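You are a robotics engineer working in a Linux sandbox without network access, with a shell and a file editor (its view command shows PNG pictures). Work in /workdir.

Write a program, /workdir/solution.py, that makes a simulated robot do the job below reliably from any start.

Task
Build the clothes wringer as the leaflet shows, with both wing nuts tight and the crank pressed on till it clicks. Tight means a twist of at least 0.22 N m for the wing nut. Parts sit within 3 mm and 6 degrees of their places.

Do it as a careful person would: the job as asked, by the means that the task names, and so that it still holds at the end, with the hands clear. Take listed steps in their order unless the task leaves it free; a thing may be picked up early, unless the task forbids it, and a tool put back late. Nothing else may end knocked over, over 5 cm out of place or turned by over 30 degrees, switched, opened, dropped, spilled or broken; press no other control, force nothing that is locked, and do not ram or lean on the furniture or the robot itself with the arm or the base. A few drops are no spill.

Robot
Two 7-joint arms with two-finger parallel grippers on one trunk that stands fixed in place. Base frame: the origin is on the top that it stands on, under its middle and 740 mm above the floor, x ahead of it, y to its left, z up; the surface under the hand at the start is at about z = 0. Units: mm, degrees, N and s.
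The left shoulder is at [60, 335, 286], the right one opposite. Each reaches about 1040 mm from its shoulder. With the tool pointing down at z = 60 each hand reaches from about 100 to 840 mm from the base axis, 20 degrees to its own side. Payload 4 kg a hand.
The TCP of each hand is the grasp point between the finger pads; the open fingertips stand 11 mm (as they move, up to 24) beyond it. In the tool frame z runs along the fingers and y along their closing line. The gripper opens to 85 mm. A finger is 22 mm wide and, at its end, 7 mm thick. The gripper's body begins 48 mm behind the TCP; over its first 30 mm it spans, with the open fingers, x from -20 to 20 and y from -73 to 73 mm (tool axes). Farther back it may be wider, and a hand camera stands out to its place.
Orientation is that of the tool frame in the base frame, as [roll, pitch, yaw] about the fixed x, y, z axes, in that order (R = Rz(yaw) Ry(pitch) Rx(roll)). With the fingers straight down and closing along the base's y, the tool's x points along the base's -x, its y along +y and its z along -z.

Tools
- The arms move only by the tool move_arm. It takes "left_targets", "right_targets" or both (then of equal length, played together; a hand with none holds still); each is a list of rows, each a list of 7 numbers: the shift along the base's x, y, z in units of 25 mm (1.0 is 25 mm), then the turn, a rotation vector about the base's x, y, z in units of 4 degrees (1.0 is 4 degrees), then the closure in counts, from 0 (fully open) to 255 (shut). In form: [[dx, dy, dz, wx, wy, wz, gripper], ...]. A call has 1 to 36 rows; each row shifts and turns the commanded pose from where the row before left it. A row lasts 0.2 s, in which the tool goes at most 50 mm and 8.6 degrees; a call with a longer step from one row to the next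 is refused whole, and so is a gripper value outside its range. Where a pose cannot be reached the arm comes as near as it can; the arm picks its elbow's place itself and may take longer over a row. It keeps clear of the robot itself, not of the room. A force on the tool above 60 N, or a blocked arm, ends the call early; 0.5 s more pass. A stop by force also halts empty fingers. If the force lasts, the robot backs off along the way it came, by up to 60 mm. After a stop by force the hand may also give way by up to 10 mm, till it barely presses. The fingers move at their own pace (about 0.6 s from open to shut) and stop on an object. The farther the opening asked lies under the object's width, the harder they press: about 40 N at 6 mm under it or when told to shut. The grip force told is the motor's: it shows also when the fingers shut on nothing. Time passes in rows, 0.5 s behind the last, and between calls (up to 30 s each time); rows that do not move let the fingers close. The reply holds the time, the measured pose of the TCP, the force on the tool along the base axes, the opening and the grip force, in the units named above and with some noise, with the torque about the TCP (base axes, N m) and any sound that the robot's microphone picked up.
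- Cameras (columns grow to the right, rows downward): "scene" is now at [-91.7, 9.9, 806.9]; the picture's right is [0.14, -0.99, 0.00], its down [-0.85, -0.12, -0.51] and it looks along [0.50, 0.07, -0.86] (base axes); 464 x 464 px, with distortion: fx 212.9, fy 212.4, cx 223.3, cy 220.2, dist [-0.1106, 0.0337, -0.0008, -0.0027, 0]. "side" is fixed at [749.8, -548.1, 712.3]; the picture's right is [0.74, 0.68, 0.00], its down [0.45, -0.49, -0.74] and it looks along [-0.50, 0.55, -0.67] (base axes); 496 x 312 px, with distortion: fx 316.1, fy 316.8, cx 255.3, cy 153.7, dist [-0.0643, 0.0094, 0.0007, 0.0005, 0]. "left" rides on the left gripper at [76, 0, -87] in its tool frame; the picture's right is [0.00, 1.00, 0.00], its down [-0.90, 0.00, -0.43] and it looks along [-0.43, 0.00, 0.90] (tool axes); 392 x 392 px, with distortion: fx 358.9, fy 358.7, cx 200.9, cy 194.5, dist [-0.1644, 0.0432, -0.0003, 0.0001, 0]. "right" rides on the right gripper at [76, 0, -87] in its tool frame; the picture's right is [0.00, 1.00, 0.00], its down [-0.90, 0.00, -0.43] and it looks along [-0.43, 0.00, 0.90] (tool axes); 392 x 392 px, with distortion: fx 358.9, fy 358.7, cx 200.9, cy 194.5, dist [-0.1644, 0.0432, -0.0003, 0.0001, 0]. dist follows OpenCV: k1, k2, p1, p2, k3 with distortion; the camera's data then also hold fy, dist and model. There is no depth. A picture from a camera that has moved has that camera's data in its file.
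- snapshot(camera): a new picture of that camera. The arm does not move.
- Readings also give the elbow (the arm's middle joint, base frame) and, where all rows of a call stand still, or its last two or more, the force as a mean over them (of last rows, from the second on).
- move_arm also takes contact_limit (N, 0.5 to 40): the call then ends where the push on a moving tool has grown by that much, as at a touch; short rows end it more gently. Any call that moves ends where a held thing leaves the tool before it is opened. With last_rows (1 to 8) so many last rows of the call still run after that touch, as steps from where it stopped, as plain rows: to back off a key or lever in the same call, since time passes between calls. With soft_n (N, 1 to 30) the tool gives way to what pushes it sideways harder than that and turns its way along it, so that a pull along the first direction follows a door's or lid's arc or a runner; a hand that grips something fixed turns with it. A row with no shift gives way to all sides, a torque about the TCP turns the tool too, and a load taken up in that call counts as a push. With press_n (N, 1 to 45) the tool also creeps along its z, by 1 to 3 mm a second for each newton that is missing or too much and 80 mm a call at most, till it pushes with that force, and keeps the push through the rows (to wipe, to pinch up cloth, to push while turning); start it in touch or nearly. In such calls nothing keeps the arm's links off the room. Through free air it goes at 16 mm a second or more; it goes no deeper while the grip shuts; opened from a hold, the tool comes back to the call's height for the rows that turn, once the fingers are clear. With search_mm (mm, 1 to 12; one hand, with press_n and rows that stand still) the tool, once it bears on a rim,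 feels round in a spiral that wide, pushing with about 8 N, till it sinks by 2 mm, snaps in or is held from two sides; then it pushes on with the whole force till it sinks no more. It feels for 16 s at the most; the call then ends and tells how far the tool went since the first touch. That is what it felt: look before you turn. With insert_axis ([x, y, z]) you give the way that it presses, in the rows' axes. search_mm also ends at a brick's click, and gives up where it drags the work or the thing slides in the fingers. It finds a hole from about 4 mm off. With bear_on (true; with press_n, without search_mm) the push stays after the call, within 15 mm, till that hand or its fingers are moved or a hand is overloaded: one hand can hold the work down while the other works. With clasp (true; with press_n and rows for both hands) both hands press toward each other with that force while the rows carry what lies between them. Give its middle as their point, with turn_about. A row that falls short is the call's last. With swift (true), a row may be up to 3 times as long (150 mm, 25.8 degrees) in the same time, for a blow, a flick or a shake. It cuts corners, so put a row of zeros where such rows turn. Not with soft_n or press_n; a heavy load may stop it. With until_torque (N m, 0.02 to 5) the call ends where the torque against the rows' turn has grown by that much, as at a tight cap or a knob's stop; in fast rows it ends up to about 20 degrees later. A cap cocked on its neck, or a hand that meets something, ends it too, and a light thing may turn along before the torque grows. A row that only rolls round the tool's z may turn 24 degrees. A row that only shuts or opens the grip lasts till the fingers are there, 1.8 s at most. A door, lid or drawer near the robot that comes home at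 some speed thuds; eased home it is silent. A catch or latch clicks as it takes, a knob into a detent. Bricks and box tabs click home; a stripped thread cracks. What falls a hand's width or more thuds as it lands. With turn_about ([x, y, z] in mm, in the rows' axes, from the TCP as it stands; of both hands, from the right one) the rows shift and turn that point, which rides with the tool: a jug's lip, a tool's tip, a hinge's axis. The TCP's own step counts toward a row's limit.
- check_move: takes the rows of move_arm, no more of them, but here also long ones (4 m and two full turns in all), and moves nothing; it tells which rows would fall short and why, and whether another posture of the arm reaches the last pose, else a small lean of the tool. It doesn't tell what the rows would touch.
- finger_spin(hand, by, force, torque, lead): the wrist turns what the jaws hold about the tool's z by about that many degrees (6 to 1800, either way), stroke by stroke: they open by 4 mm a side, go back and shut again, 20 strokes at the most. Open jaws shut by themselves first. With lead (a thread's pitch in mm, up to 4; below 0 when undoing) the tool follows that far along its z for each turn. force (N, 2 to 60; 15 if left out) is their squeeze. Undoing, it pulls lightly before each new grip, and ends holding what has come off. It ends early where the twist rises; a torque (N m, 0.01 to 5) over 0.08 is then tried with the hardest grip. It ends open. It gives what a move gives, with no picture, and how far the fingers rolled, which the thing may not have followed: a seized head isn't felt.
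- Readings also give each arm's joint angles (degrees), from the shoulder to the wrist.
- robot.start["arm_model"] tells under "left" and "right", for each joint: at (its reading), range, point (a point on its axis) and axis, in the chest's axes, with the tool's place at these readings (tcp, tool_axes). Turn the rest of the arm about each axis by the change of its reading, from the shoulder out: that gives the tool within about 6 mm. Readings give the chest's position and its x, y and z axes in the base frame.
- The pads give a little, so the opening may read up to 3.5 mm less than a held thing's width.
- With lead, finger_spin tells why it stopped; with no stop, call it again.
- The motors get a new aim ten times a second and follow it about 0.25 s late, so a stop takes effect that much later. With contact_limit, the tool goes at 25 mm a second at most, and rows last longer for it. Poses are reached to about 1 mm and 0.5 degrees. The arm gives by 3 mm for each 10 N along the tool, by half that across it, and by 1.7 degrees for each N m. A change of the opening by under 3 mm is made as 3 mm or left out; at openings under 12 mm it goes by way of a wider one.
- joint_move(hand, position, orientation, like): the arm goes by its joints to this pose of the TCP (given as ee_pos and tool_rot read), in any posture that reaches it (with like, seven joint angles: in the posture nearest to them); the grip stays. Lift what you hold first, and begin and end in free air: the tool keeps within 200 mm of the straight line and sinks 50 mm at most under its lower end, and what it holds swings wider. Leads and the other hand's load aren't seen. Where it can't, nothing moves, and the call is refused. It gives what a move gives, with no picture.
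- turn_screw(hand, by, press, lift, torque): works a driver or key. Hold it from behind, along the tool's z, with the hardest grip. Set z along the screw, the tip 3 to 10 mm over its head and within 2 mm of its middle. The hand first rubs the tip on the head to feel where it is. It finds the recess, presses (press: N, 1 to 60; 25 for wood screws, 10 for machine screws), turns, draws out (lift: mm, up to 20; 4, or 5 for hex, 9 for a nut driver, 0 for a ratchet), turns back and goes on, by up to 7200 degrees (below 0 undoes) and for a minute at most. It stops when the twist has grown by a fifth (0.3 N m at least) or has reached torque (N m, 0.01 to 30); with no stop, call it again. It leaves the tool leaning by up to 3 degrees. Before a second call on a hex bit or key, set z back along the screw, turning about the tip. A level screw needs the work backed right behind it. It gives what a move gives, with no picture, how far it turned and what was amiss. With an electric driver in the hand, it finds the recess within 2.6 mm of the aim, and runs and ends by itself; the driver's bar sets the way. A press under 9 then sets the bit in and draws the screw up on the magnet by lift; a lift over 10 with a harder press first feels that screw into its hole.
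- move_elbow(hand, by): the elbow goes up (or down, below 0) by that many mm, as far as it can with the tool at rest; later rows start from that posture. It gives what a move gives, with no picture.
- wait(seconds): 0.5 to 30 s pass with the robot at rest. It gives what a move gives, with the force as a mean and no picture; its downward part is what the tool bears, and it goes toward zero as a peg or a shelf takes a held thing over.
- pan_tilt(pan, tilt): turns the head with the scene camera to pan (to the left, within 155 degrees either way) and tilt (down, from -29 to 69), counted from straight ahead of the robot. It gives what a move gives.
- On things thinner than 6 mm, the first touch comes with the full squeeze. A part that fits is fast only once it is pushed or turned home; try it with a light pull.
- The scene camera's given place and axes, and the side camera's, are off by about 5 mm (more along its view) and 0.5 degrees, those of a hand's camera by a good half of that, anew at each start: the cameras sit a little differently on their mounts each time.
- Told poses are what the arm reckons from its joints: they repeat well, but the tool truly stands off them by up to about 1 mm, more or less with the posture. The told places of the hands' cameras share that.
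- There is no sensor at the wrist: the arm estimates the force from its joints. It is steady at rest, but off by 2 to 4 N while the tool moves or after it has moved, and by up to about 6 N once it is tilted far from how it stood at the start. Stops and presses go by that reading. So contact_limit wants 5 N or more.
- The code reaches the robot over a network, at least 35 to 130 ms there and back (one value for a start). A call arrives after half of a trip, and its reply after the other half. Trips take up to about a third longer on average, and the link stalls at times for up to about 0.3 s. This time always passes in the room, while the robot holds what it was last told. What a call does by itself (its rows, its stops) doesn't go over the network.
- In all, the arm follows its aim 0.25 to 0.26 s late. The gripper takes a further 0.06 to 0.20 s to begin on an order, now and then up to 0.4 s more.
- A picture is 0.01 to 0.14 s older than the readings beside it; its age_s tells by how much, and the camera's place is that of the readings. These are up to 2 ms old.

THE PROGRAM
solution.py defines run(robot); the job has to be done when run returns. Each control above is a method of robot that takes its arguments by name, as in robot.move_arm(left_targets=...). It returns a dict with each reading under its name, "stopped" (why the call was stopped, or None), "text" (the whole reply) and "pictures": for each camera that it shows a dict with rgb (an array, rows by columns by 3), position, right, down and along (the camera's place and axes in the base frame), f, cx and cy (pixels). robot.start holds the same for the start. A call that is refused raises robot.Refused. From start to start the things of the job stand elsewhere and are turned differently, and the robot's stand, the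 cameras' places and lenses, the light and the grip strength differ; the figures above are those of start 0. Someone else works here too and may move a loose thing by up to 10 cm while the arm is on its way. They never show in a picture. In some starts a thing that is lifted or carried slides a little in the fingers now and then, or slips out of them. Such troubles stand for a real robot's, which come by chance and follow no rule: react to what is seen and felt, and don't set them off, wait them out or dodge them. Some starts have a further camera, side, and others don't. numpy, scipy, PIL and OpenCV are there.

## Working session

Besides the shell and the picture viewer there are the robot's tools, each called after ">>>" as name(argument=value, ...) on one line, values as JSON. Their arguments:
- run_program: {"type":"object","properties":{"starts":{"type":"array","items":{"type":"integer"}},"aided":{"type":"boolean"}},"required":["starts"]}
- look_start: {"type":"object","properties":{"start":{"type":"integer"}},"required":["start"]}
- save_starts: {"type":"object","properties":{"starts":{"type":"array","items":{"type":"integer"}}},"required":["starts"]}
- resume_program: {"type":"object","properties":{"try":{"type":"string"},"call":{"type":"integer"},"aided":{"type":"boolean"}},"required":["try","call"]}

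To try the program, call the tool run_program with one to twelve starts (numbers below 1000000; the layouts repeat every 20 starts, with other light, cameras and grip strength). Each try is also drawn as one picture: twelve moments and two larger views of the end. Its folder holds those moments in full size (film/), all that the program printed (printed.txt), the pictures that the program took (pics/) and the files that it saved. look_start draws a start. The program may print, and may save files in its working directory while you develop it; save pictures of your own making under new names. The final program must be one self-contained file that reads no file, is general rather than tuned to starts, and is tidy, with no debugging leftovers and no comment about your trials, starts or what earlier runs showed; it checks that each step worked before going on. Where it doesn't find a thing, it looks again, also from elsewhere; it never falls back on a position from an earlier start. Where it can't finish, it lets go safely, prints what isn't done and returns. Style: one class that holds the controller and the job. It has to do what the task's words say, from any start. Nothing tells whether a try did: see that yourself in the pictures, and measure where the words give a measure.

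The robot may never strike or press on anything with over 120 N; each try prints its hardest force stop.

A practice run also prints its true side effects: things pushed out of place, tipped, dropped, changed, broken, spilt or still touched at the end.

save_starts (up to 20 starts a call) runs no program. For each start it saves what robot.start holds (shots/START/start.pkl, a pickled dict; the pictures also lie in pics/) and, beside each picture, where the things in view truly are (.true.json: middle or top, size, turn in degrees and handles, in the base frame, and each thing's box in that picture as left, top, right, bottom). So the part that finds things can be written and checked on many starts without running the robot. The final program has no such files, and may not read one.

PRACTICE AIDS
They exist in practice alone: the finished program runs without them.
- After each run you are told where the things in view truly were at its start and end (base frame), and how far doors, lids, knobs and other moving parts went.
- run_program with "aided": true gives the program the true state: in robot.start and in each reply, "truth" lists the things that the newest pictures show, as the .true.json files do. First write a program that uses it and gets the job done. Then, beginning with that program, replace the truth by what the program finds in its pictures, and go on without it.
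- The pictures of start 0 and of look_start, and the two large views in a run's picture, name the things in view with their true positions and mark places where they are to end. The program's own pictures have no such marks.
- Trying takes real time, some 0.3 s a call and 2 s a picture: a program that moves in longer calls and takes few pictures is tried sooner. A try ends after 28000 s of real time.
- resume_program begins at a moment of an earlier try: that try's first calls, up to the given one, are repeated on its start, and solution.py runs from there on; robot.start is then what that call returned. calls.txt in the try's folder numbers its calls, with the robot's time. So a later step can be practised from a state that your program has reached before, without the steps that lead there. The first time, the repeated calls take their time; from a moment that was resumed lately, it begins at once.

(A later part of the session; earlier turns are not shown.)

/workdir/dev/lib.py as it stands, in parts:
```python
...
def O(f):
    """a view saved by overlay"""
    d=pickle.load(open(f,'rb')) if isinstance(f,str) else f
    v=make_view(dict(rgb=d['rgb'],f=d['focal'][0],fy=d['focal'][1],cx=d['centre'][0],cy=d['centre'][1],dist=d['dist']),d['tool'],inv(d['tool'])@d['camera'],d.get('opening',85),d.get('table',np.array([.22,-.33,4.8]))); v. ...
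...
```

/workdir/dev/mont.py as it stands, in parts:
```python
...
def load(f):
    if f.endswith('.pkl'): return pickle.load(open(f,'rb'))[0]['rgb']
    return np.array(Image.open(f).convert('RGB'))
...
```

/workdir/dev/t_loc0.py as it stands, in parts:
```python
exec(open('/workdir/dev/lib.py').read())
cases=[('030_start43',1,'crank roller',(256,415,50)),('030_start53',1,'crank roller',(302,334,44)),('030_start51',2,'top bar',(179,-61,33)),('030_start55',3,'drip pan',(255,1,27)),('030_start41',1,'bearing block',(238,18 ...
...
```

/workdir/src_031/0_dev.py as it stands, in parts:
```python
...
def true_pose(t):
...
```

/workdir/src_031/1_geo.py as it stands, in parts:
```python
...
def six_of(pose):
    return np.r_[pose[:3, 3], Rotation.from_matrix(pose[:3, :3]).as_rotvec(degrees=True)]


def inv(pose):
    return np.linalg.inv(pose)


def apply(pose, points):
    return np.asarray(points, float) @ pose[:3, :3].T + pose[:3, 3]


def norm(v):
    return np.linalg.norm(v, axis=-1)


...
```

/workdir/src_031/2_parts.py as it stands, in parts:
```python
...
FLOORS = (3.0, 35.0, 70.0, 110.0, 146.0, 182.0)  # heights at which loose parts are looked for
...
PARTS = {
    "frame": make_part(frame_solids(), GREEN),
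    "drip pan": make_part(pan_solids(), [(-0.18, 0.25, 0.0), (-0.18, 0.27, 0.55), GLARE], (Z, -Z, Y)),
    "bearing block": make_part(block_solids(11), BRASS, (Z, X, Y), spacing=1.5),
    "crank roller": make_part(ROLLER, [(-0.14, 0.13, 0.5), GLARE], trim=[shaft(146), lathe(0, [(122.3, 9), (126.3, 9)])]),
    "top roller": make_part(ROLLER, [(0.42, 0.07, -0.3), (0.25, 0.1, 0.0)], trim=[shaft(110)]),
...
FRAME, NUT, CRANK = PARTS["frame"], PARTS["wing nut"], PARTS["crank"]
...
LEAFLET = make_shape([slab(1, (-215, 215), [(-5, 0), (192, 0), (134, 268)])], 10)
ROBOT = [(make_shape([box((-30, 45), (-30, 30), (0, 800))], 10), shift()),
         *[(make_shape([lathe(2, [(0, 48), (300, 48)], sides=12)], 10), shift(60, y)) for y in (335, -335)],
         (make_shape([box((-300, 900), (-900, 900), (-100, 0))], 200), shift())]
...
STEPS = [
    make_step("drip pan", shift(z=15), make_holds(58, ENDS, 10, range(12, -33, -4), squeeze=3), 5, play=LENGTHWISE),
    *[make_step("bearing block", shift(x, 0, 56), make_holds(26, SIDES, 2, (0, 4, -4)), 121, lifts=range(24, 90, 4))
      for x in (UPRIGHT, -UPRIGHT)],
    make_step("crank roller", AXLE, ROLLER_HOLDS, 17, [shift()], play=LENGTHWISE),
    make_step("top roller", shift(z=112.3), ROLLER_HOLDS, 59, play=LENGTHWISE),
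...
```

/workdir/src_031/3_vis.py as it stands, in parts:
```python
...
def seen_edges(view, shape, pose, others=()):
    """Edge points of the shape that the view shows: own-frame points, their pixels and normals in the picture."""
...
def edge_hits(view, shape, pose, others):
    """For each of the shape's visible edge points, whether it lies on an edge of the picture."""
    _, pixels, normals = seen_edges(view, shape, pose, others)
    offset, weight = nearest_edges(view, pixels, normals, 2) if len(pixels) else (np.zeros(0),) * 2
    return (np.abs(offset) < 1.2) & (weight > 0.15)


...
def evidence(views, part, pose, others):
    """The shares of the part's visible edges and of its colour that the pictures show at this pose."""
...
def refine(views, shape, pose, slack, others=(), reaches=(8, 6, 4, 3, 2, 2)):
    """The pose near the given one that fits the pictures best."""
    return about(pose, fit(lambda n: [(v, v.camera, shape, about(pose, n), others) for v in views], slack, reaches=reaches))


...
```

```bash
cd /workdir && sed -n 380,740p src/4_ctl.py; cat src/exp8.py; cat mk.sh ex.sh dg.sh lg.sh; cat dev/lib.py dev/ed.py
```

```text
            return (min(self.room(pose, self.reading("opening"), thing), 12) - 12 * (strain(self.hand, pose) > 1)
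                    - 8 * (max(abs(sight[:2])) > 0.4 * sight[2]))

        tool = settled(thing) @ hold.tool
        above, axes = backed(tool, 55 + 0.6 * thing.part.radius), level(tool)[:3, :2]
        asides = [(-45, 0), (-30, 0), (-15, 0), (0, 0), (30, 35), (30, -35), (30, 0), (55, 0)]
        if min(self.room(backed(tool, up), 85, thing) for up in (55, 100, 150)) < 8:
            self.grip(hold.width + 11)
        self.travel(max((shift(*axes @ aside) @ above for aside in asides), key=merit))
        first = self.look()
        self.see_loose(thing, [first])
        self.move(backed(settled(thing) @ hold.tool, 55))
        self.grip(hold.width + 11)
        self.move(backed(settled(thing) @ hold.tool, 30))
        sight = (first.camera - thing.pose)[:3, 3]
        self.see_loose(thing, [first, self.look()], moves=[sight * z / sight[2] for z in (0, -4, 4)], sink=3)

    def take(self, plan):
        """Grips the part as planned, and notes how it sits in the hand before it is lifted."""
        require(plan, "no hand can get at it")
        self.use(plan.hand)
        thing, hold, part = plan.thing, plan.hold, plan.thing.part
        self.shunned.append(thing.pose @ hold.tool)
        self.approach(thing, hold)
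        goal = settled(thing) @ hold.tool
        self.move(goal, 2.5, contact_limit=8)
        require(norm((self.tool() - goal)[:3, 3]) < 4, "the fingers met something")
        self.grip(hold.width - hold.squeeze)
        require(self.gripping() and abs(self.reading("opening") - hold.width) < 4, "the fingers missed it")
        self.forget(thing)
        view, tilt = self.look(), tilt_slack(thing)
        others = self.assembly() + [(t.part, t.pose) for t in self.loose]
        pose = refine([view], part, thing.pose, [2, 2, 0.05, tilt, tilt, 3], others, (10, 8, 6, 4, 3, 2, 2))
        held = inv(view.tool) @ pose
        self.load = SimpleNamespace(name=thing.name, part=part, held=held, seen=in_hand(view, part, held))
        log('held', six_of(held @ hold.tool), 'seen', six_of(self.load.seen @ hold.tool), round(agreement(view, part, pose, others), 2), round(agreement(view, part, view.tool @ self.load.seen), 2), truly(self, thing.name, pose))  #DEV
        overlay(view, [(part, pose)], f'o{self.robot.n:03d}_held')  #DEV
        self.rise(self.aim[2, 3] + 24, 6)
        self.rise(self.aim[2, 3] + 30, 15)

    def watch_load(self):
        """A picture, after which the held part's pose takes in any sliding."""
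        load, view, others = self.load, self.look(), self.assembly()
        seen = in_hand(view, load.part, load.seen, others)
        slid = norm(apply(seen, load.part.corners) - apply(load.seen, load.part.corners)).mean()
        before, after = (agreement(view, load.part, view.tool @ held, others) for held in (load.seen, seen))
        if slid > 1.2 and after > before + 0.13:
            held = seen @ inv(load.seen) @ load.held
            harmless = six_of(inv(load.held) @ held)[3] if load.part is CRANK else 0
            load.held, load.seen = held @ turn(X, -harmless), seen
        log('watch', 'SLID' * (load.seen is seen), round(slid, 2), round(before, 2), round(after, 2), truly(self, None, view.tool @ load.held))  #DEV
        view.blockers.append((load.part, view.tool @ load.seen))
        return view

    def let_go(self):
        """Opens the fingers a little, draws back any finger that is under the part, rises and opens them fully."""
        underneath, self.load = self.load and abs(self.aim[2, 1]) > 0.55, None
        self.grip(self.reading("opening") + 11)
        if underneath:
            self.move(shift(z=3) @ self.aim, 1.5)
            self.move(shift(*-20 * self.aim[:2, 2], 1) @ self.aim, 2)
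        self.move(shift(z=25) @ self.aim if underneath else backed(self.aim, 25), 5)
        self.rise(260)
        self.grip(85)

    def put_aside(self):
        """Lowers the held part onto an open place, as near upright as the hold allows, and lets go."""
        load, frame = self.load, self.frames[self.hand]

        def tool(place, lift=0):
            return shift(z=lift) @ frame @ place @ inv(load.held)

        def crowding(option):
            return 3 * np.exp(-self.room(tool(option[1], 8), self.reading("opening") + 11) / 2)

        places = self.open_places(load.name)
        require(places, "there is no room to put it down")
        _, (_, place) = cheapest(places, lambda option: option[0] + effort(self.hand, tool(option[1])), crowding)
        log('aside', six_of(frame @ place), lean_of(tool(place)))  #DEV
        self.travel(tool(place, 30))
        self.watch_load()
        self.move(tool(place, 8), 4, contact_limit=8)
        self.move(tool(place, -4), 1, contact_limit=6)
        self.let_go()
        self.laid.append(shift(*-place[:3, 3]) @ place)
        return self.note(make_thing(load.name, frame @ place))

    def aim_at(self, step, views):
        """The frame's pose, as the pictures show it around the step's seat."""
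        others = self.assembly()[1:]
        frame = refine(views, FRAME, self.frames[self.hand], [0.8, 0.8, 0.5, 0.03, 0.03, 0.15], others, FINE)
        log('frame', six_of(inv(self.frames[self.hand]) @ frame), [round(agreement(v, FRAME, frame, others), 2) for v in views])  #DEV
        require(agreement(views[0], FRAME, frame, others) > 0.3, "the frame has moved")
        if step.guide:
            shape, place = step.guide
            frame = refine(views, shape, frame @ place, [0.8, 0.8, 0.3, 0.01, 0.01, 0.01], (), FINE) @ inv(place)
            log('guide', six_of(inv(self.frames[self.hand]) @ frame))  #DEV
        overlay(views[-1], [views[-1].blockers[-1], (step.guide[0], frame @ step.guide[1]) if step.guide else (FRAME, frame)], f'o{self.robot.n:03d}_aim', others * (not step.guide))  #DEV
        return frame

    def insert(self, step, plan):
        """Brings the held part to its seat; where it meets an edge, draws back and tries a little to one side."""
        frame = self.frames[self.hand]
        across = np.array([Y, Z] if step.axis is X else [X, Y])

        def goal(distance, poke=(0, 0)):
            return frame @ shift(*(distance * step.axis + poke @ across)) @ plan.place @ inv(self.load.held)

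        def still_to_go():
            return (inv(frame) @ self.tool() @ self.load.held - plan.place)[:3, 3] @ step.axis

        distance = step.catch + 10
        start = goal(distance)
        lookout = min((shift(*side * frame[:2, 1], max(z - start[2, 3], 0)) @ start
                       for z in (TRAVEL, 250, 210) for side in (70, -70)),
                      key=lambda pose: strain(self.hand, pose) + 3 * (self.room(pose, 85) < 20) - pose[2, 3] / 80)
        self.travel(lookout)
        first = self.watch_load()
        frame = self.aim_at(step, [first])
        self.move(shift(z=(lookout - start)[2, 3]) @ goal(distance))
        if not self.move(goal(distance), 5, contact_limit=9):
            require(step.axis is Z, "something is in the way")
            distance = still_to_go() + 10
            self.move(goal(distance), 2)
        deepest, pokes, self.clicked = np.inf, [np.zeros(2)], False
        while pokes:
            poke = pokes.pop(0)
            frame = self.aim_at(step, [first, self.watch_load()])
            self.move(goal(distance - 4, poke), 2)
            self.move(goal(plan.lift or -3, poke), 1.3, contact_limit=9)
            left = still_to_go()
            log('POKE', step.name, poke, round(left - plan.lift, 2))  #DEV
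            if left < plan.lift + min(step.catch / 2, 5.5) or self.clicked and step.part is CRANK:
                return
            if left < deepest - 4:
                deepest, pokes = left, list(poke + POKES)
            distance = max(deepest + 10, left + 6)
            self.move(goal(distance, poke), 2)
        self.move(goal(max(distance, step.catch + 7)), 3)
        raise RuntimeError("it does not go in")

    def see_at_seat(self, step, views):
        """The part's pose if the pictures show it at or near its seat, and how far from the seat that is."""
        frame, others = self.frames[self.hand], self.assembly()
        if len(views) > 1:
            frame = refine(views, FRAME, frame, [0.8, 0.8, 0.5, 0.03, 0.03, 0.15], others[1:], FINE)
        seats = np.array([frame @ step.seat @ way for way in step.ways])
        pose = best_pose(views, step.part, seats, step.play, others)
        shown, off = evidence(views, step.part, pose, others), norm((pose - seats)[:, :3, 3]).min()
        log('SEATED', step.name, len(views), all(shown > step.proof), round(off, 1), six_of(inv(frame @ step.seat) @ pose), shown, truly(self, step.name, pose))  #DEV
        overlays(views, step.name, pose, 'seated', (frame @ step.seat)[:3, 3])  #DEV
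        return (pose if all(shown > step.proof) else None), off

    def see_seated(self, step, trouble):
        """The pose of a fitted part, from where the hand is."""
        pose, off = self.see_at_seat(step, [self.look()])
        require(pose is not None and off < 5, trouble)
        return pose

    def seated(self, step):
        """Whether the part is seen in its seat; one that is only near it counts as loose."""
        pose, off = self.see_at_seat(step, self.observe(step.part, self.frames[self.hand] @ step.seat))
        if pose is None:
            return False
        thing = self.note(make_thing(step.name, pose, odd=True))
        if off < (2.4 if step.play is LENGTHWISE else 4):
            self.forget(thing)
            return True
        return False

    # ------------------------------------------------------------ the wing nuts and the crank

    def twist(self):
        """The torque against turning clockwise, as the resting arm reads it."""
        self.follow([self.aim] * 2)
        return self.reading("torque")[2]

    def roll(self, angle, pace, **options):
        """Turns the tool clockwise about the vertical."""
        angles = np.linspace(0, angle, 1 + int(np.ceil(abs(angle) / pace)))[1:]
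        return self.follow([about(self.aim, np.array([0, 0, 0, 0, 0, -a])) for a in angles], **options)

    def spare_roll(self):
        """How far the wrist can comfortably go on turning clockwise."""
        return 90 + wrap(yaw_of(self.aim) - easy_yaw(self.hand, self.aim))

    def wind(self, push):
        """Turns the nut between the pads till the wrist ends, or its wings push the pads apart with that force."""
        for _ in range(8):
            if self.spare_roll() < 5:
                break
            free = self.roll(self.spare_roll(), 10, until_torque=0.35)
            for count in range(16):
                if self.reading("grip_force") > push and not self.state["stopped"]:
                    return True
                if self.reading("grip_force") < 3 and (free or count > 2):
                    break
                self.roll(3, 1.5)
        return False

    def tighten(self, step):
        """Screws the nut down by half turns, with the fingers as a fork round its body, till it is well tight."""
        stud = apply(self.frames[self.hand], step.seat[:3, 3])
        easy = easy_yaw(self.hand, tool_at(stud, 0))
        self.travel(tool_at(stud + 70 * Z, easy))
        nut = self.see_seated(step, "it is not on its stud")
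        goal = tool_at([*nut[:2, 3], NUT_SEAT + 5 + tip_reach(NUT_FORK)], easy + 10 + wrap(heading(nut[:3, 0]) - easy - 10, 180))
        self.grip(52)
        self.move(shift(z=35) @ goal)
        self.move(goal, 2.5, contact_limit=9)
        require(norm((self.tool() - goal)[:3, 3]) < 3, "the fingers met something")
        push = 14
        for _ in range(20):
            self.grip(NUT_FORK)
            require(self.reading("opening") < NUT_FORK + 5, "the fingers are on its wings")
            if self.wind(push):
                loaded = self.twist()
                self.grip(52)
                log('TWIST', push, loaded, self.twist())  #DEV
                if loaded - self.twist() > 0.33:
                    return self.let_go()
                push = min(push + 3, 22)
            else:
                self.grip(52)
            self.roll(-190 if self.spare_roll() < 30 else -10, 12)
        raise RuntimeError("it does not get tight")

    def press_crank(self):
        """Pushes the held crank along the roller, ever harder, till it clicks; takes it off again if it does not."""
        out, start = self.frames[self.hand][:3, 0], self.aim
        for depth in range(4, 40, 4):
            if self.clicked or not self.follow([shift(*(back - depth) * out) @ start for back in (3, 2, 1, 0, 0, 0)]):
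                break
            self.aim = shift(*-depth * out) @ start
        self.move(self.tool() if self.clicked else shift(*30 * out) @ start, 3)
        require(self.clicked, "it does not click")

    def hang_crank(self, step):
        """Turns the crank till it hangs down, with the roller drawn back to the middle. Its hub has eight flats
        to the touch, so the pads are set on a pair of them where they can."""
        seat, width = self.frames[self.hand] @ step.seat, HUB_HOLD.width

        def tool(roll, out=0.0, aside=0.0):
            return seat @ shift(out, aside) @ turn(X, roll) @ HUB_HOLD.tool

        def cost(roll):
            return strain(self.hand, tool(roll)) + 3 * (self.room(tool(roll), width + 12) < 3) + (roll / 80) ** 2

        if not self.load:
            self.travel(shift(z=40) @ tool(min(range(-40, 41, 8), key=cost), 10))
        self.load = None
        self.grip(width + 12)
        for _ in range(8):
            crank = self.see_seated(step, "it is not on the roller")
            out, aside, _, rolled = six_of(inv(seat) @ crank)[:4]
            if abs(rolled) < 3 and abs(out) < 1.5:
                self.move(self.aim @ shift(z=-30), 5)
                return self.let_go()
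            by = np.clip(-rolled, -32, 32)
            start = rolled + min(np.arange(-90, 91, 7.5), key=lambda off: cost(rolled + off) + cost(rolled + off + by)
                                 + (wrap(off - 22.5, 45) / 12) ** 2)
            require(self.move(tool(start, out, aside), 3, contact_limit=10), "the fingers met something")
            self.grip(width - HUB_HOLD.squeeze)
            self.follow([tool(start + by * share, out * (1 - share), aside) for share in np.minimum(np.arange(1, 12) / 9, 1)])
            self.grip(width + 12)
        raise RuntimeError("it does not turn down")

    # ------------------------------------------------------------ the job

    def prepare(self):
        if not self.attempt:
            self.use("left")
            self.look_round()
        self.choose_crank_end()

    def fetch(self, step):
        """Takes the step's part in a hold that it can be fitted with, laying it out afresh where it lies awkwardly."""
        things = [thing for thing in self.loose if thing.name == step.name]
        require(things, "it is not to be seen")
        plan = self.plan_step(step, things) if len(things) > 1 else None
        thing = plan.thing if plan else things[0]
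        for _ in range(4):
            thing = self.inspect(thing)
            plan = self.plan_step(step, [thing])
            if plan:
                self.take(plan)
                return plan
            self.take(self.plan_laying_out(thing))
            thing = self.put_aside()
        raise RuntimeError("it does not lie so that it can be fitted")

    def fit_part(self, step):
        if self.attempt and self.seated(step):
            return
        self.insert(step, self.fetch(step))
        if step.part is CRANK:
            return self.press_crank()
        self.let_go()
        require(self.seated(step), "it does not sit in its place")

    def recover(self):
        """Puts down what the hand holds, and brings the hand up clear."""
        if self.load and self.gripping():
            self.put_aside()
        else:
            self.let_go()

    def persist(self, name, action, *arguments):
        """Does something; where that fails, looks round and has another go, with the same hand to begin."""
        for self.attempt in range(8):
            try:
                if self.attempt:
                    hand = self.hand
                    self.recover()
                    self.look_round()
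                    self.use(hand)
                return action(*arguments)
            except (RuntimeError, self.robot.Refused) as trouble:
                print(f"{name}: {trouble}")
                log('TROUBLE', name, trouble)  #DEV
        raise RuntimeError(name)

    def do_step(self, step):
        self.persist(step.name, self.fit_part, step)
        if step.part is NUT:
            keep(self, 'nut on')  #DEV
            self.persist(step.name, self.tighten, step)
        if step.part is CRANK:
            self.persist(step.name, self.hang_crank, step)
        self.built.append((step.part, step.seat))
        self.shunned, self.blanks, self.laid = [], [], []

    def build(self):
        try:
            if not self.frames:  #DEV0
                self.persist("looking round", self.prepare)
            while self.todo:
                keep(self, self.todo[0].name)  #DEV
                self.do_step(self.todo[0])
                self.todo.pop(0)
            print("The wringer is built.")
        except RuntimeError:
            print("Not done:", ", ".join(step.name for step in self.todo))
            for way_out in (self.recover, self.let_go):
                with suppress(RuntimeError, self.robot.Refused):
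                    way_out()
        with suppress(RuntimeError, self.robot.Refused):
            self.park()


def run(robot):
    return dev_run(robot)  #DEV
    Wringer(robot).build()


_take, _rng, _done = Wringer.take, None, set()
def take(self, plan):
    global _rng
    _rng = _rng or np.random.default_rng(int(abs(self.robot.start['right_ee_pos'][0] * 1000 + self.robot.start['left_ee_pos'][1] * 77)))
    self.robot.fuse = None
    _take(self, plan)
    if len(self.built) not in _done and _rng.random() < P_DROP:
        self.robot.fuse = int(_rng.integers(0, 30))
    _done.add(len(self.built))
Wringer.take = take
_lg = Wringer.let_go
def let_go(self):
    self.robot.fuse = None
    return _lg(self)
Wringer.let_go = let_go
P_DROP = 0.3
#!/bin/bash
# dev build: mk.sh [resume state file]
cd /workdir/src; (cat 1_geo.py; if [ -n "$1" ]; then echo "RESUME='$1'"; else echo "RESUME=None"; fi; cat 0_dev.py 2_parts.py 3_vis.py 4_ctl.py) > ../solution.py; cd ..; python3 -c "import solution"
#!/bin/bash
# experiment build: ex.sh state.pkl expN.py
cd /workdir; ./mk.sh "$1"; cat src/$2 >> solution.py; python3 -c "import solution"
#!/bin/bash
# digest of a log: no plain calls
grep -v '^#' runs/$1/log.txt | sed 's/np.float64//g; s/array//g; s/\(\.[0-9][0-9]\)[0-9]*/\1/g' | cut -c1-${2:-230}
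#!/bin/bash
# compact log
sed 's/np.float64//g; s/array//g; s/\(\.[0-9][0-9]\)[0-9]*/\1/g; s/ j \[[^]]*\]//; s/(right hand)//; s/(left hand)//' runs/$1/log.txt | grep -v snap | cut -c1-${2:-170}
import sys,pickle,json,glob,os,time
sys.path.insert(0,'/workdir/dev')
from mont import mont
import re
_src=''.join(open(f'/workdir/src/{f}').read() for f in ('1_geo.py','0_dev.py','2_parts.py','3_vis.py'))
exec(_src)
def log(*a): print(*a)
SETS=['/workdir/runs/006_start3','/workdir/runs/006_start16']+[f'/workdir/runs/007_start{s}' for s in (12,25,49,77,104,131)]
NOMINAL=np.eye(4); NOMINAL[:3,:3]=np.array([[0,1,0],[-np.cos(np.radians(25.5)),0,-np.sin(np.radians(25.5))],[-np.sin(np.radians(25.5)),0,np.cos(np.radians(25.5))]]).T; NOMINAL[:3,3]=[76,0,-87]
CAL=pickle.load(open('/workdir/dev/cal.pkl','rb'))
TABLE={D+h[:4]:tint(np.median(np.vstack([pickle.load(open(f'{D}/{h}_s{i}.pkl','rb'))[0]['rgb'].reshape(-1,3) for i in (0,1)]),0)) for D in SETS for h in SIDE}
def V(f,cal=None):
    p,o=pickle.load(open(f,'rb'))[:2]
    tool=camera_of(p)@inv(NOMINAL)
    v=make_view(p,tool,NOMINAL if cal is None else NOMINAL@nudge(cal[3:9]),85,TABLE.get(f.rsplit('/',1)[0]+f.rsplit('/',1)[1][:4],np.array([.22,-.33,4.8]))); v.name=f; v.truth=o.get('truth'); return v
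def L(D,h,n,cal=True): return V(f'{D}/{h}_{n}.pkl' if os.path.exists(f'{D}/{h}_{n}.pkl') else f'{D}/{n}.pkl',CAL[D,h] if cal else None)
def O(f):
    """a view saved by overlay"""
    d=pickle.load(open(f,'rb')) if isinstance(f,str) else f
    v=make_view(dict(rgb=d['rgb'],f=d['focal'][0],fy=d['focal'][1],cx=d['centre'][0],cy=d['centre'][1],dist=d['dist']),d['tool'],inv(d['tool'])@d['camera'],d.get('opening',85),d.get('table',np.array([.22,-.33,4.8]))); v.poses=d['poses']; v.name=f; return v
def truth(d,name=None): return [t for t in json.load(open(d+'/truth.json')) if name in (None,t['name'])]
def draw(view,items,scale=3,crop=None,raw=False,gain=1.0):
    im=cv2.resize((view.rgb*gain).clip(0,255).astype(np.uint8),None,fx=scale,fy=scale,interpolation=cv2.INTER_CUBIC)
    allp=[]
    for it in items:
        _,px,nn=seen_edges(view,*it)
        allp.append(px)
        if not raw:
            for q in px: cv2.circle(im,tuple(int(round(x)) for x in (q+0.5)*scale-0.5),1,(0,255,255),-1)
    if crop:
        c=(np.vstack(allp).min(0)+np.vstack(allp).max(0))/2*scale if sum(map(len,allp)) else np.array(im.shape[1::-1])/2
        im=cv2.getRectSubPix(im,(crop,crop),tuple(np.round(c)))
    return im[::-1,::-1].copy()
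def ortho(view,pose,u,v,res=6,grid=10,gain=1.0):
    U,W=np.meshgrid(np.arange(u[0],u[1],1/res),np.arange(v[1],v[0],-1/res))
    im=sample(view.rgb,project(view,apply(pose,np.stack([U,W,0*U],-1)))); im=(im*gain).clip(0,255).astype(np.uint8)
    for a in range(int(np.ceil(u[0]/grid))*grid,int(u[1]),grid):
        x=int(round((a-u[0])*res)); im[::6,x]=(0,255,255); cv2.putText(im,str(a),(x+2,12),0,0.4,(255,255,255),1)
    for b in range(int(np.ceil(v[0]/grid))*grid+grid*(v[0]%grid==0),int(v[1]),grid):
        y=int(round((v[1]-b)*res)); im[y,::6]=(0,255,255); cv2.putText(im,str(b),(0,y-2),0,0.4,(255,255,255),1)
    return im
P='/workdir/src/2_parts.py'; V='/workdir/src/3_vis.py'; C='/workdir/src/4_ctl.py'; G='/workdir/src/1_geo.py'
def sub(f,a,b):
    s=open(f).read(); assert s.count(a)==1,(a,s.count(a)); open(f,'w').write(s.replace(a,b))
def between(f,a,b,new):
    s=open(f).read(); assert s.count(a)==1,(a,s.count(a)); i=s.index(a); j=s.index(b,i+1); open(f,'w').write(s[:i]+new+s[j:])
```

```bash
cd /workdir && ls runs/031_start60 | head -40; ./dg.sh 031_start60 | head -40; ls runs/031_*/o*_inspect.mv | wc -l
```

```text
calls.txt
film
film.png
log.txt
o057_survey0.jpg
o057_survey0.pkl
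o057_survey1.jpg
o057_survey1.pkl
o057_survey2.jpg
o057_survey2.pkl
o057_survey3.jpg
o057_survey3.pkl
o057_survey4.jpg
o057_survey4.pkl
o063_inspect.jpg
o063_inspect.mv
o068_near.jpg
o068_near.pkl
o072_near.jpg
o072_near.pkl
o075_held.jpg
o075_held.pkl
o111_survey0.jpg
o111_survey0.pkl
o111_survey1.jpg
o111_survey1.pkl
o111_survey2.jpg
o111_survey2.pkl
o111_survey3.jpg
o111_survey3.pkl
o111_survey4.jpg
o111_survey4.pkl
o126_seated.jpg
o126_seated.mv
o135_inspect.jpg
o135_inspect.mv
o140_near.jpg
o140_near.pkl
o144_near.jpg
o144_near.pkl
calibrate [2.03 -2.74 -0.24 -1.13 3.24 2.04 0.3 0.45 0.31] [(0.8), (0.84), (0.84), (0.79), (0.78), (0.81)] [384.08 102.96 0. 0. 0. -3.93]
calibrate [3.66 -4.6 -0.3 0.58 0.04 -4.27 -0.07 -0.04 -0.03] [(0.86), (0.91), (0.83), (0.79), (0.79), (0.81)] [385.7 101.09 0. 0. 0. -3.99]
found leaf spring [280.9 -266.61 3.05] -180 [0. 0. 1.] 1.61
found bearing block [249.64 -202.47 14.01] 91 [-0. -0. 1.] 1.49
found drip pan [281.73 294.49 25.2 ] 179 [-0. -0. -1.] 1.48
found bearing block [187.42 -202.78 13.95] -90 [0. -0. 1.] 1.48
found top bar [280.7 -349.02 3.3 ] -180 [0. -0. 1.] 1.48
found crank [155.33 26.96 14.79] -89 [0.09 0.99 0.05] 1.46
found top roller [265.58 372.4 23.12] 0 [-0. 0. 1.] 1.42
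found crank roller [262.77 442.41 23.23] 0 [-0. -0. 1.] 1.38
found wing nut [177.47 88.65 2.99] 0 [0. -0. 1.] 1.37
found wing nut [177.31 160.74 3.01] -1 [-0. -0. 1.] 1.37
found pressure block [311.16 -202.81 17.05] -90 [-0. -0. 1.] 1.32
found pressure block [357.93 -177.28 17.12] 86 [0. -0. 1.] 1.31
unsure [] []
plan crank 0.83 left 0.12 ((0.05), 0) 0 lean [24.84 3.07 -0. ] [-24.86 33.11 0. ] w 24 90 168
plan crank 1.23 right 0.12 ((0.06), 0) 0 lean [24.84 3.07 -0. ] [-2.06 -29.93 0. ] w 24 90 -4
==== KEEP drip pan 57
inspect drip pan [280.68 291.5 23.11] 180 [-0. -0.05 -1. ] True [0.94 0.92] TRUE [280.0, 293.0, 15.0] y0.0 t0 d[0.73 2.53 19. ]
plan drip pan None 0
plan drip pan 3.19 left 0.02 ((0.00), 8) 3.0 lean [-2.99 14.86 0. ] [0.13 15. -0. ] w 58 180 179
near [-0.91 0.91 -0.03] [279.77 292.41 23.08] [0.07 -2.44 -87.56] 0.97 TRUE [280.0, 293.0, 15.0] y0.0 t0 d[-0.25 1.41 19.04]
near [-0.17 0.48 1.09] [279.6 292.89 24.17] [0.7 -1.28 -88.54] 0.87 TRUE [280.0, 293.0, 15.0] y0.0 t0 d[-0.65 0.56 20.15]
held [-0.35 0.04 0.43 0.4 0.85 0.21] seen [-0.21 0.22 -1.47 0.37 1.29 -0.01] 0.68 0.76 TRUE [280.0, 293.0, 15.0] y0.0 t0 d[-1.05 0.3 20.17]
aside [281.73 294.49 26. -0.8 -180. -0. ] [-0.27 15.85 0. ]
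INJECTED DROP
TROUBLE drip pan it slipped out of the fingers
found leaf spring [280.36 -266.5 2.98] -180 [-0. 0. 1.] 1.6
found drip pan [283.44 295.18 25.11] 179 [-0. -0. -1.] 1.5
found top bar [281.16 -349.33 3.27] -180 [0. -0. 1.] 1.49
found top roller [265.25 372.32 23.04] -180 [0. -0. 1.] 1.46
found crank [155.11 27.82 14.78] -90 [0.09 0.99 0.05] 1.45
found bearing block [249.29 -202.71 14.05] 91 [-0. -0. 1.] 1.43
found bearing block [187.51 -202.66 14.02] -90 [0. 0. 1.] 1.43
found crank roller [262.6 442.44 23.34] 0 [-0. 0. 1.] 1.42
found wing nut [176.42 162.43 3.08] -180 [-0. -0. 1.] 1.36
found pressure block [357.95 -177.47 17.13] 87 [0. -0. 1.] 1.32
found pressure block [311.18 -202.91 17.05] -90 [-0. -0. 1.] 1.32
found wing nut [177.95 88.27 3.04] -180 [-0. -0. 1.] 1.32
unsure [] []
188
```

View /workdir/runs/031_start60/o063_inspect.jpg

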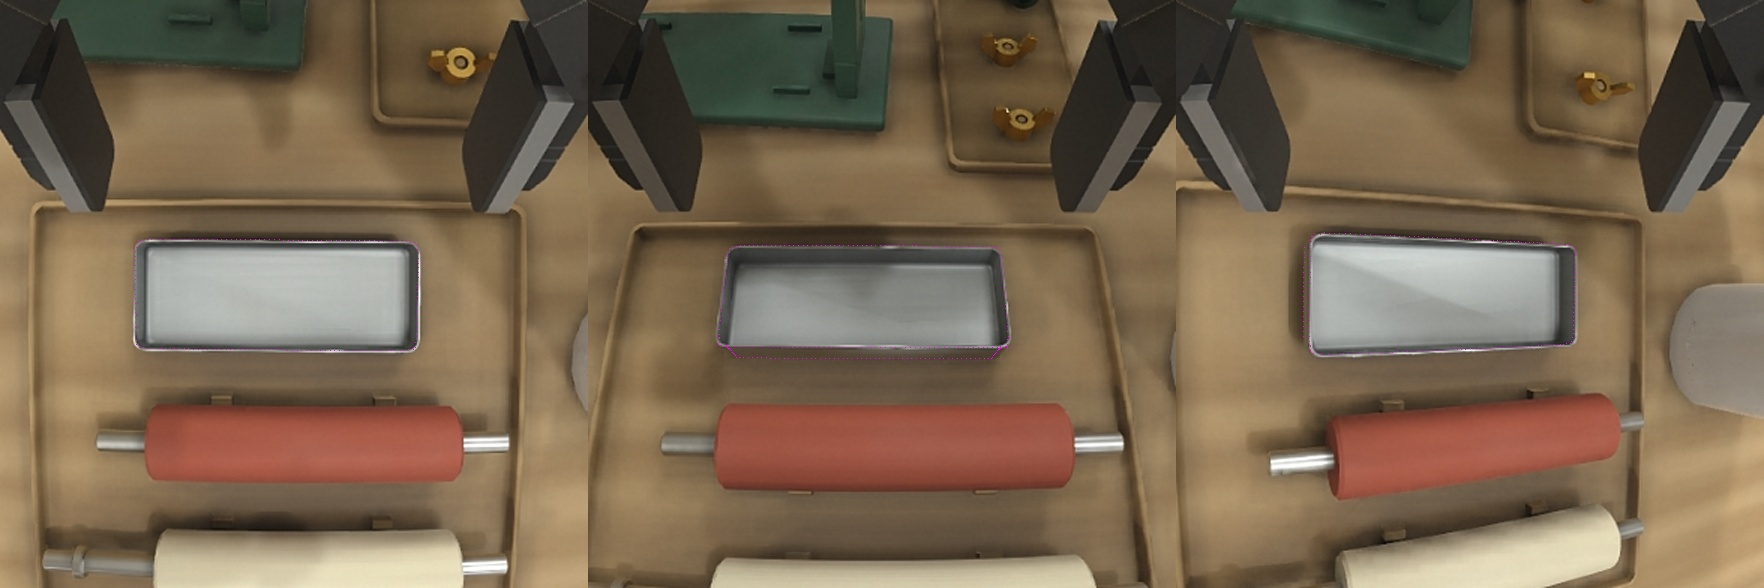

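```bash
cd /workdir && grep -h "inspect drip\|SEATED drip" runs/031_*/log.txt | sed 's/np.float64//g' | grep -c . ; for r in runs/031_*; do grep "inspect drip\|SEATED drip" $r/log.txt | awk -v r=${r#runs/031_} '{print r, $0}' | sed 's/\(\.[0-9][0-9]\)[0-9]*/\1/g' | grep -v " t0 " | cut -c1-200 | head -6; done
```

```text
244
start60 inspect drip pan [316.73 288.78 19.44] 177 [-0.01 0.08 -1. ] True [0.85 0.92] TRUE [316.0, 290.0, 15.0] y-3.0 t180 d[0.88 -0.08 15.48]
start60 inspect drip pan [282.8 294.57 21.07] -1 [-0. 0.05 -1. ] True [0.77 0.91] TRUE [283.0, 295.0, 15.0] y-1.0 t180 d[0.27 -1.27 17.03]
start60 inspect drip pan [282.58 293.42 21.62] 179 [-0. -0.02 -1. ] False [0.78 0.91] TRUE [283.0, 294.0, 15.0] y-1.0 t180 d[-0.37 0.98 17.6 ]
start60 SEATED drip pan 3 False 4.9 [2.87 3.74 -1.27 -2.48 -0.82 -0. ] [0.26 0. ] TRUE [280.0, 315.0, 38.0] y90.0 t18 d[-122.93 200.47 23.83]
start60 inspect drip pan [279.55 311.74 44.24] 91 [0.29 0. -0.96] True [0.87 0.88] TRUE [280.0, 315.0, 38.0] y90.0 t18 d[-1.9 0.48 17.44]
start60 inspect drip pan [320.02 324.43 44.7 ] 59 [0.2 -0.34 -0.92] True [0.76 0.93] TRUE [317.0, 328.0, 39.0] y59.0 t156 d[-1.79 1.69 17.17]
start61 inspect drip pan [321.34 341.05 22.49] -179 [0.01 0.07 -1. ] True [0.83 0.93] TRUE [320.0, 342.0, 15.0] y1.0 t180 d[1.23 -0.24 18.52]
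start61 inspect drip pan [283.39 341. 23.04] -179 [-0.01 0.03 -1. ] True [0.75 0.92] TRUE [283.0, 342.0, 15.0] y1.0 t180 d[0.63 0.45 19.05]
start61 SEATED drip pan 3 False 10.4 [-2.03 2.81 -9.82 -1.5 1.6 1.2 ] [0.3 0.07] TRUE [281.0, 365.0, 38.0] y90.0 t18 d[238.74 -8.21 27.88]
start61 inspect drip pan [281.14 362.19 47.07] 91 [0.28 -0.01 -0.96] True [0.8 0.9] TRUE [281.0, 365.0, 38.0] y90.0 t18 d[-2.85 0.05 20.06]
start61 inspect drip pan [311.26 365.15 44.92] 55 [0.18 -0.38 -0.91] True [0.83 0.89] TRUE [309.0, 369.0, 37.0] y56.0 t156 d[-1.52 3.68 19.03]
start61 SEATED drip pan 3 False 9.4 [-2.68 1.99 -8.78 1.52 -1.41 2.72] [0.25 0.05] TRUE [263.0, 368.0, 39.0] y126.0 t162 d[247.65 4.12 15. ]
start63 inspect drip pan [320.04 292.73 22.21] 0 [-0.01 0.03 -1. ] True [0.87 0.93] TRUE [320.0, 292.0, 15.0] y-1.0 t180 d[0.18 0.16 18.22]
start63 inspect drip pan [281.75 310.53 47.23] 90 [0.32 0.03 -0.95] True [0.85 0.91] TRUE [281.0, 315.0, 38.0] y90.0 t18 d[-2.16 -1.36 20.57]
start64 inspect drip pan [319.09 191.47 22.36] 0 [0. 0.02 -1. ] False [0.82 0.93] TRUE [319.0, 192.0, 15.0] y1.0 t180 d[-0.13 -0.98 18.35]
start64 SEATED drip pan 3 False 10.8 [0.27 3.85 -10.1 2.5 -2.41 0.84] [0.31 0.03] TRUE [238.0, 193.0, 15.0] y0.0 t180 d[263.41 127.58 -18.17]
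start64 inspect drip pan [238.36 193.15 23.05] 0 [-0.01 -0.02 -1. ] False [0.83 0.89] TRUE [238.0, 193.0, 15.0] y0.0 t180 d[-0.12 0.49 19.05]
start64 SEATED drip pan 3 False 9.8 [8.86 -1.35 -3.87 1.74 -3.01 0.87] [0.27 0.14] TRUE [238.0, 193.0, 15.0] y0.0 t180 d[254.28 132.57 -24.61]
start64 inspect drip pan [238.09 193.61 22.73] 0 [-0.02 0.01 -1. ] False [0.89 0.92] TRUE [238.0, 193.0, 15.0] y0.0 t180 d[0.23 0.47 18.73]
start64 SEATED drip pan 3 False 9.8 [9.7 -0.73 1.4 -1.86 -1.3 -0.98] [0.28 0.06] TRUE [238.0, 193.0, 15.0] y0.0 t180 d[249.76 140.87 -14.01]
start65 inspect drip pan [322.1 340.82 21.26] 0 [-0.01 -0.09 -1. ] True [0.81 0.89] TRUE [322.0, 342.0, 15.0] y0.0 t180 d[0.02 0.42 17.29]
start65 inspect drip pan [282.48 340.83 21.56] -179 [0.01 0.08 -1. ] True [0.73 0.88] TRUE [283.0, 342.0, 15.0] y1.0 t180 d[-0.63 -0.16 17.59]
start65 inspect drip pan [282.72 341.81 21.43] 0 [-0.01 -0.09 -1. ] True [0.71 0.89] TRUE [283.0, 343.0, 15.0] y1.0 t180 d[0.43 0.32 17.46]
start65 SEATED drip pan 3 False 8.0 [-0.04 0.3 -8.04 -1.06 -1.78 0.75] [0.27 0.08] TRUE [283.0, 342.0, 15.0] y0.0 t180 d[222.16 69.97 -8.53]
start65 inspect drip pan [282.38 340.76 22.69] -180 [-0.01 0.06 -1. ] True [0.68 0.89] TRUE [283.0, 342.0, 15.0] y0.0 t180 d[-0.36 0.18 18.73]
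start65 SEATED drip pan 3 False 4.9 [0.48 0.02 -4.92 1.59 -0.44 0.09] [0.23 0.16] TRUE [284.0, 343.0, 15.0] y0.0 t180 d[221.98 71.5 -9.72]
start67 inspect drip pan [372.41 241.74 20.3 ] 179 [0.01 0.11 -0.99] True [0.78 0.91] TRUE [372.0, 244.0, 15.0] y0.0 t180 d[0.28 0.51 16.45]
start67 SEATED drip pan 3 False 6.3 [0.8 2.24 -5.87 0.19 -1.24 3.21] [0.23 0.06] TRUE [344.0, 253.0, 15.0] y-1.0 t180 d[226.53 -9.56 -9.76]
start67 inspect drip pan [344.29 252.41 22.36] 179 [0.01 -0.01 -1. ] False [0.86 0.89] TRUE [344.0, 253.0, 15.0] y-1.0 t180 d[0.12 0.75 18.36]
start67 inspect drip pan [351.33 264.2 47.72] -121 [-0.24 0.14 -0.96] True [0.74 0.91] TRUE [351.0, 269.0, 40.0] y59.0 t18 d[0.68 0.03 19.31]
start67 inspect drip pan [376.16 246.1 21.56] 20 [-0. -0.01 -1. ] False [0.79 0.91] TRUE [376.0, 247.0, 15.0] y20.0 t180 d[0.17 -0.73 17.57]
start67 inspect drip pan [315.27 232.1 30.04] 33 [-0.06 0.12 -0.99] True [0.81 0.91] TRUE [314.0, 232.0, 21.0] y33.0 t6 d[0.05 -3.02 19.85]
start68 inspect drip pan [322.88 241.93 1.92] -179 [0.02 0.02 1. ] False [0.71 0.91] TRUE [323.0, 243.0, 15.0] y1.0 t180 d[-0.1 -1.03 2.1 ]
start68 SEATED drip pan 3 True 0.6 [-0.02 0.14 -0.6 0.36 -0.26 -0.06] [0.59 0.91]
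start69 inspect drip pan [251.89 192.27 21.79] 180 [0.02 -0.01 -1. ] False [0.86 0.91] TRUE [252.0, 192.0, 15.0] y0.0 t180 d[-0.43 -0.05 17.79]
start69 inspect drip pan [285.74 190.35 23.09] 180 [-0. -0.01 -1. ] False [0.76 0.91] TRUE [286.0, 191.0, 15.0] y0.0 t180 d[-0.24 0.92 19.08]
start69 SEATED drip pan 3 False 10.6 [-1.17 2.34 -10.3 0.31 0.34 0.92] [0.25 0.13] TRUE [289.0, 193.0, 15.0] y1.0 t180 d[255.24 -18.83 1.02]
start69 inspect drip pan [289.5 193.14 22.94] -179 [0.01 -0.02 -1. ] False [0.75 0.89] TRUE [289.0, 193.0, 15.0] y1.0 t180 d[0.24 0.25 18.94]
start69 inspect drip pan [324.13 193.28 48.74] -133 [0.06 0.08 -1. ] True [0.68 0.67] TRUE [323.0, 194.0, 37.0] y48.0 t141 d[-1.03 -0.44 22.76]
start69 SEATED drip pan 3 False 11.1 [-10.48 2.07 -3.1 0.06 0.04 0.02] [0.23 0.05] TRUE [323.0, 194.0, 37.0] y48.0 t141 d[260.38 -48.46 14.42]
start70 inspect drip pan [328.58 192.52 20.85] 180 [0.01 0.1 -0.99] True [0.73 0.9 ] TRUE [328.0, 193.0, 15.0] y0.0 t180 d[0.46 -1.24 16.81]
start70 inspect drip pan [288.03 194.99 23.33] -179 [-0. -0.06 -1. ] True [0.72 0.89] TRUE [288.0, 194.0, 15.0] y1.0 t180 d[0.05 0.08 19.36]
start70 SEATED drip pan 3 False 9.8 [1.93 0.14 -9.59 -2.22 -1.5 -0.4 ] [0.29 0.01] TRUE [288.0, 194.0, 15.0] y1.0 t180 d[197.94 34.52 -5.49]
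start70 inspect drip pan [288.78 193.94 23.29] -179 [0. 0.02 -1. ] False [0.8 0.89] TRUE [288.0, 194.0, 15.0] y1.0 t180 d[0.69 -0.4 19.29]
start70 SEATED drip pan 3 False 4.0 [0.69 -0.82 -3.89 2.67 -1.73 0.77] [0.28 0.04] TRUE [288.0, 194.0, 15.0] y1.0 t180 d[199.83 30.39 -14.86]
start70 inspect drip pan [288.28 194.53 22.58] -179 [-0. -0.02 -1. ] False [0.81 0.91] TRUE [288.0, 194.0, 15.0] y1.0 t180 d[0.38 -0.12 18.59]
start71 inspect drip pan [321.15 193.46 22. ] 180 [-0. 0.01 -1. ] False [0.81 0.89] TRUE [321.0, 194.0, 15.0] y0.0 t180 d[0.17 0.29 18. ]
start71 inspect drip pan [280.85 193.85 22.86] -180 [0.01 0.02 -1. ] False [0.79 0.88] TRUE [281.0, 194.0, 15.0] y0.0 t180 d[-0.33 -0.15 18.86]
start71 SEATED drip pan 3 False 10.6 [1.28 2.18 -10.26 -0.35 -1.17 -0.65] [0.29 0.01] TRUE [281.0, 194.0, 15.0] y0.0 t180 d[242.28 53.6 -5.78]
start71 inspect drip pan [281.26 194.45 22.58] 0 [-0.01 0.01 -1. ] False [0.88 0.9 ] TRUE [281.0, 194.0, 15.0] y0.0 t180 d[-0.14 0.27 18.59]
start71 SEATED drip pan 3 False 9.0 [0.73 -1.14 -8.92 -0.51 -0.66 -0.62] [0.26 0.06] TRUE [281.0, 194.0, 15.0] y0.0 t180 d[242.1 58.06 -4.33]
start71 inspect drip pan [281.11 194.64 22.22] -180 [0.01 -0.02 -1. ] False [0.87 0.91] TRUE [281.0, 194.0, 15.0] y0.0 t180 d[-0.01 -0.36 18.23]
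start72 inspect drip pan [370.15 291.28 20.36] 180 [0.01 0.1 -1. ] True [0.83 0.9 ] TRUE [371.0, 292.0, 15.0] y0.0 t180 d[-1. -0.83 16.34]
start72 inspect drip pan [329.92 294.97 23.73] 180 [0.01 -0.07 -1. ] True [0.68 0.9 ] TRUE [331.0, 294.0, 15.0] y0.0 t180 d[-1.22 0.46 19.74]
start72 SEATED drip pan 3 False 3.3 [2.3 -2.08 -1.16 2.61 -0.16 1.9 ] [0.3 0.02] TRUE [329.0, 315.0, 38.0] y89.0 t18 d[38.01 -209.41 22.25]
start72 inspect drip pan [328.49 311.43 48.41] -91 [-0.31 0.01 -0.95] True [0.87 0.84] TRUE [329.0, 315.0, 38.0] y89.0 t18 d[3.32 -0.68 21.44]
start72 inspect drip pan [364.61 323.34 44.64] -121 [-0.17 0.35 -0.92] True [0.84 0.91] TRUE [363.0, 325.0, 38.0] y59.0 t156 d[2.41 -4.15 17.14]
start72 inspect drip pan [288.61 282.8 28.09] -149 [0.06 -0.15 -0.99] True [0.66 0.88] TRUE [290.0, 282.0, 21.0] y31.0 t174 d[-1.78 1.4 18.01]
start73 inspect drip pan [372.7 342.32 22.68] -180 [-0. 0.09 -1. ] True [0.77 0.9 ] TRUE [372.0, 343.0, 15.0] y0.0 t180 d[0.74 -0.92 18.67]
start73 inspect drip pan [331.93 342.58 22.62] -180 [-0.02 0.07 -1. ] True [0.66 0.9 ] TRUE [332.0, 343.0, 15.0] y-1.0 t180 d[0.27 -0.86 18.6 ]
start73 SEATED drip pan 3 False 13.9 [-12.1 0.96 -6.73 2.66 -3.81 0.63] [0.26 0.13] TRUE [334.0, 339.0, 15.0] y-1.0 t180 d[231.22 97.23 -24.36]
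start73 inspect drip pan [333.85 338.43 21.87] 179 [-0. 0.07 -1. ] True [0.7 0.87] TRUE [334.0, 339.0, 15.0] y-1.0 t180 d[-0.1 -0.77 17.86]
start73 inspect drip pan [333. 341.74 21.64] 180 [-0. 0.07 -1. ] True [0.75 0.9 ] TRUE [333.0, 342.0, 15.0] y0.0 t180 d[0.01 -0.98 17.61]
start73 inspect drip pan [330.46 343.85 22.04] 180 [-0.01 -0.01 -1. ] False [0.69 0.89] TRUE [330.0, 343.0, 15.0] y0.0 t180 d[0.56 -0.63 18.05]
```

```bash
cd /workdir && cat > dev/mv.py <<'EOF'
exec(open('/workdir/dev/lib.py').read())
STEPS_=STEPS
def MV(f):
    d=pickle.load(open(f,'rb')); d=SimpleNamespace(**d); d.views=[O(v) for v in d.views]
    d.others=[(FRAME,d.frame)]+[(s.part,d.frame@s.seat) for s in STEPS[:d.nbuilt]]
    d.fix=ROBOT+[(LEAFLET,p) for p in d.fixtures]
    ts=[t for t in d.truth or [] if t['name'].replace('wringer ','')==d.name]
    d.t=min(ts,key=lambda t:norm(np.array(t['centre'])-d.near)) if ts else None
    d.floors=FLOORS if (abs(apply(inv(d.frame),d.near)[:2])<(150,80)).all() else FLOORS[:2]
    return d
def hits_img(view,part,pose,others=(),scale=4,crop=None):
    im=cv2.resize(view.rgb.clip(0,255).astype(np.uint8),None,fx=scale,fy=scale,interpolation=cv2.INTER_CUBIC)
    _,px,nn=seen_edges(view,part,pose,others); h=edge_hits(view,part,pose,others)
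    for q,k in zip(px,h): cv2.circle(im,tuple(int(round(x)) for x in (q+0.5)*scale-0.5),1,(0,255,0) if k else (255,0,0),-1)
    if crop: im=cv2.getRectSubPix(im,crop,tuple(np.round((px.min(0)+px.max(0))/2*scale)))
    return im[::-1,::-1].copy()
def save(f,ims,axis=0): cv2.imwrite(f,np.concatenate(ims,axis)[:,:,::-1])
EOF
cat > dev/t1.py <<'EOF'
exec(open('/workdir/dev/mv.py').read())
d=MV('/workdir/runs/031_start60/o063_inspect.mv'); part=PARTS[d.name]
p=refine(d.views,part,true_pose(d.t),[3,3,3,1,1,2],d.others)
print(six_of(p),evidence(d.views,part,p,d.others),evidence(d.views,part,d.pose,d.others))
save('/workdir/pics/a.png',[hits_img(v,part,p,d.others,5,(1100,480)) for v in d.views])
EOF
python3 dev/t1.py
```

```text
[281.12 292.07   3.39  -0.65  -0.18  -0.03] [0.8 0.9] [0.92 0.92]
```

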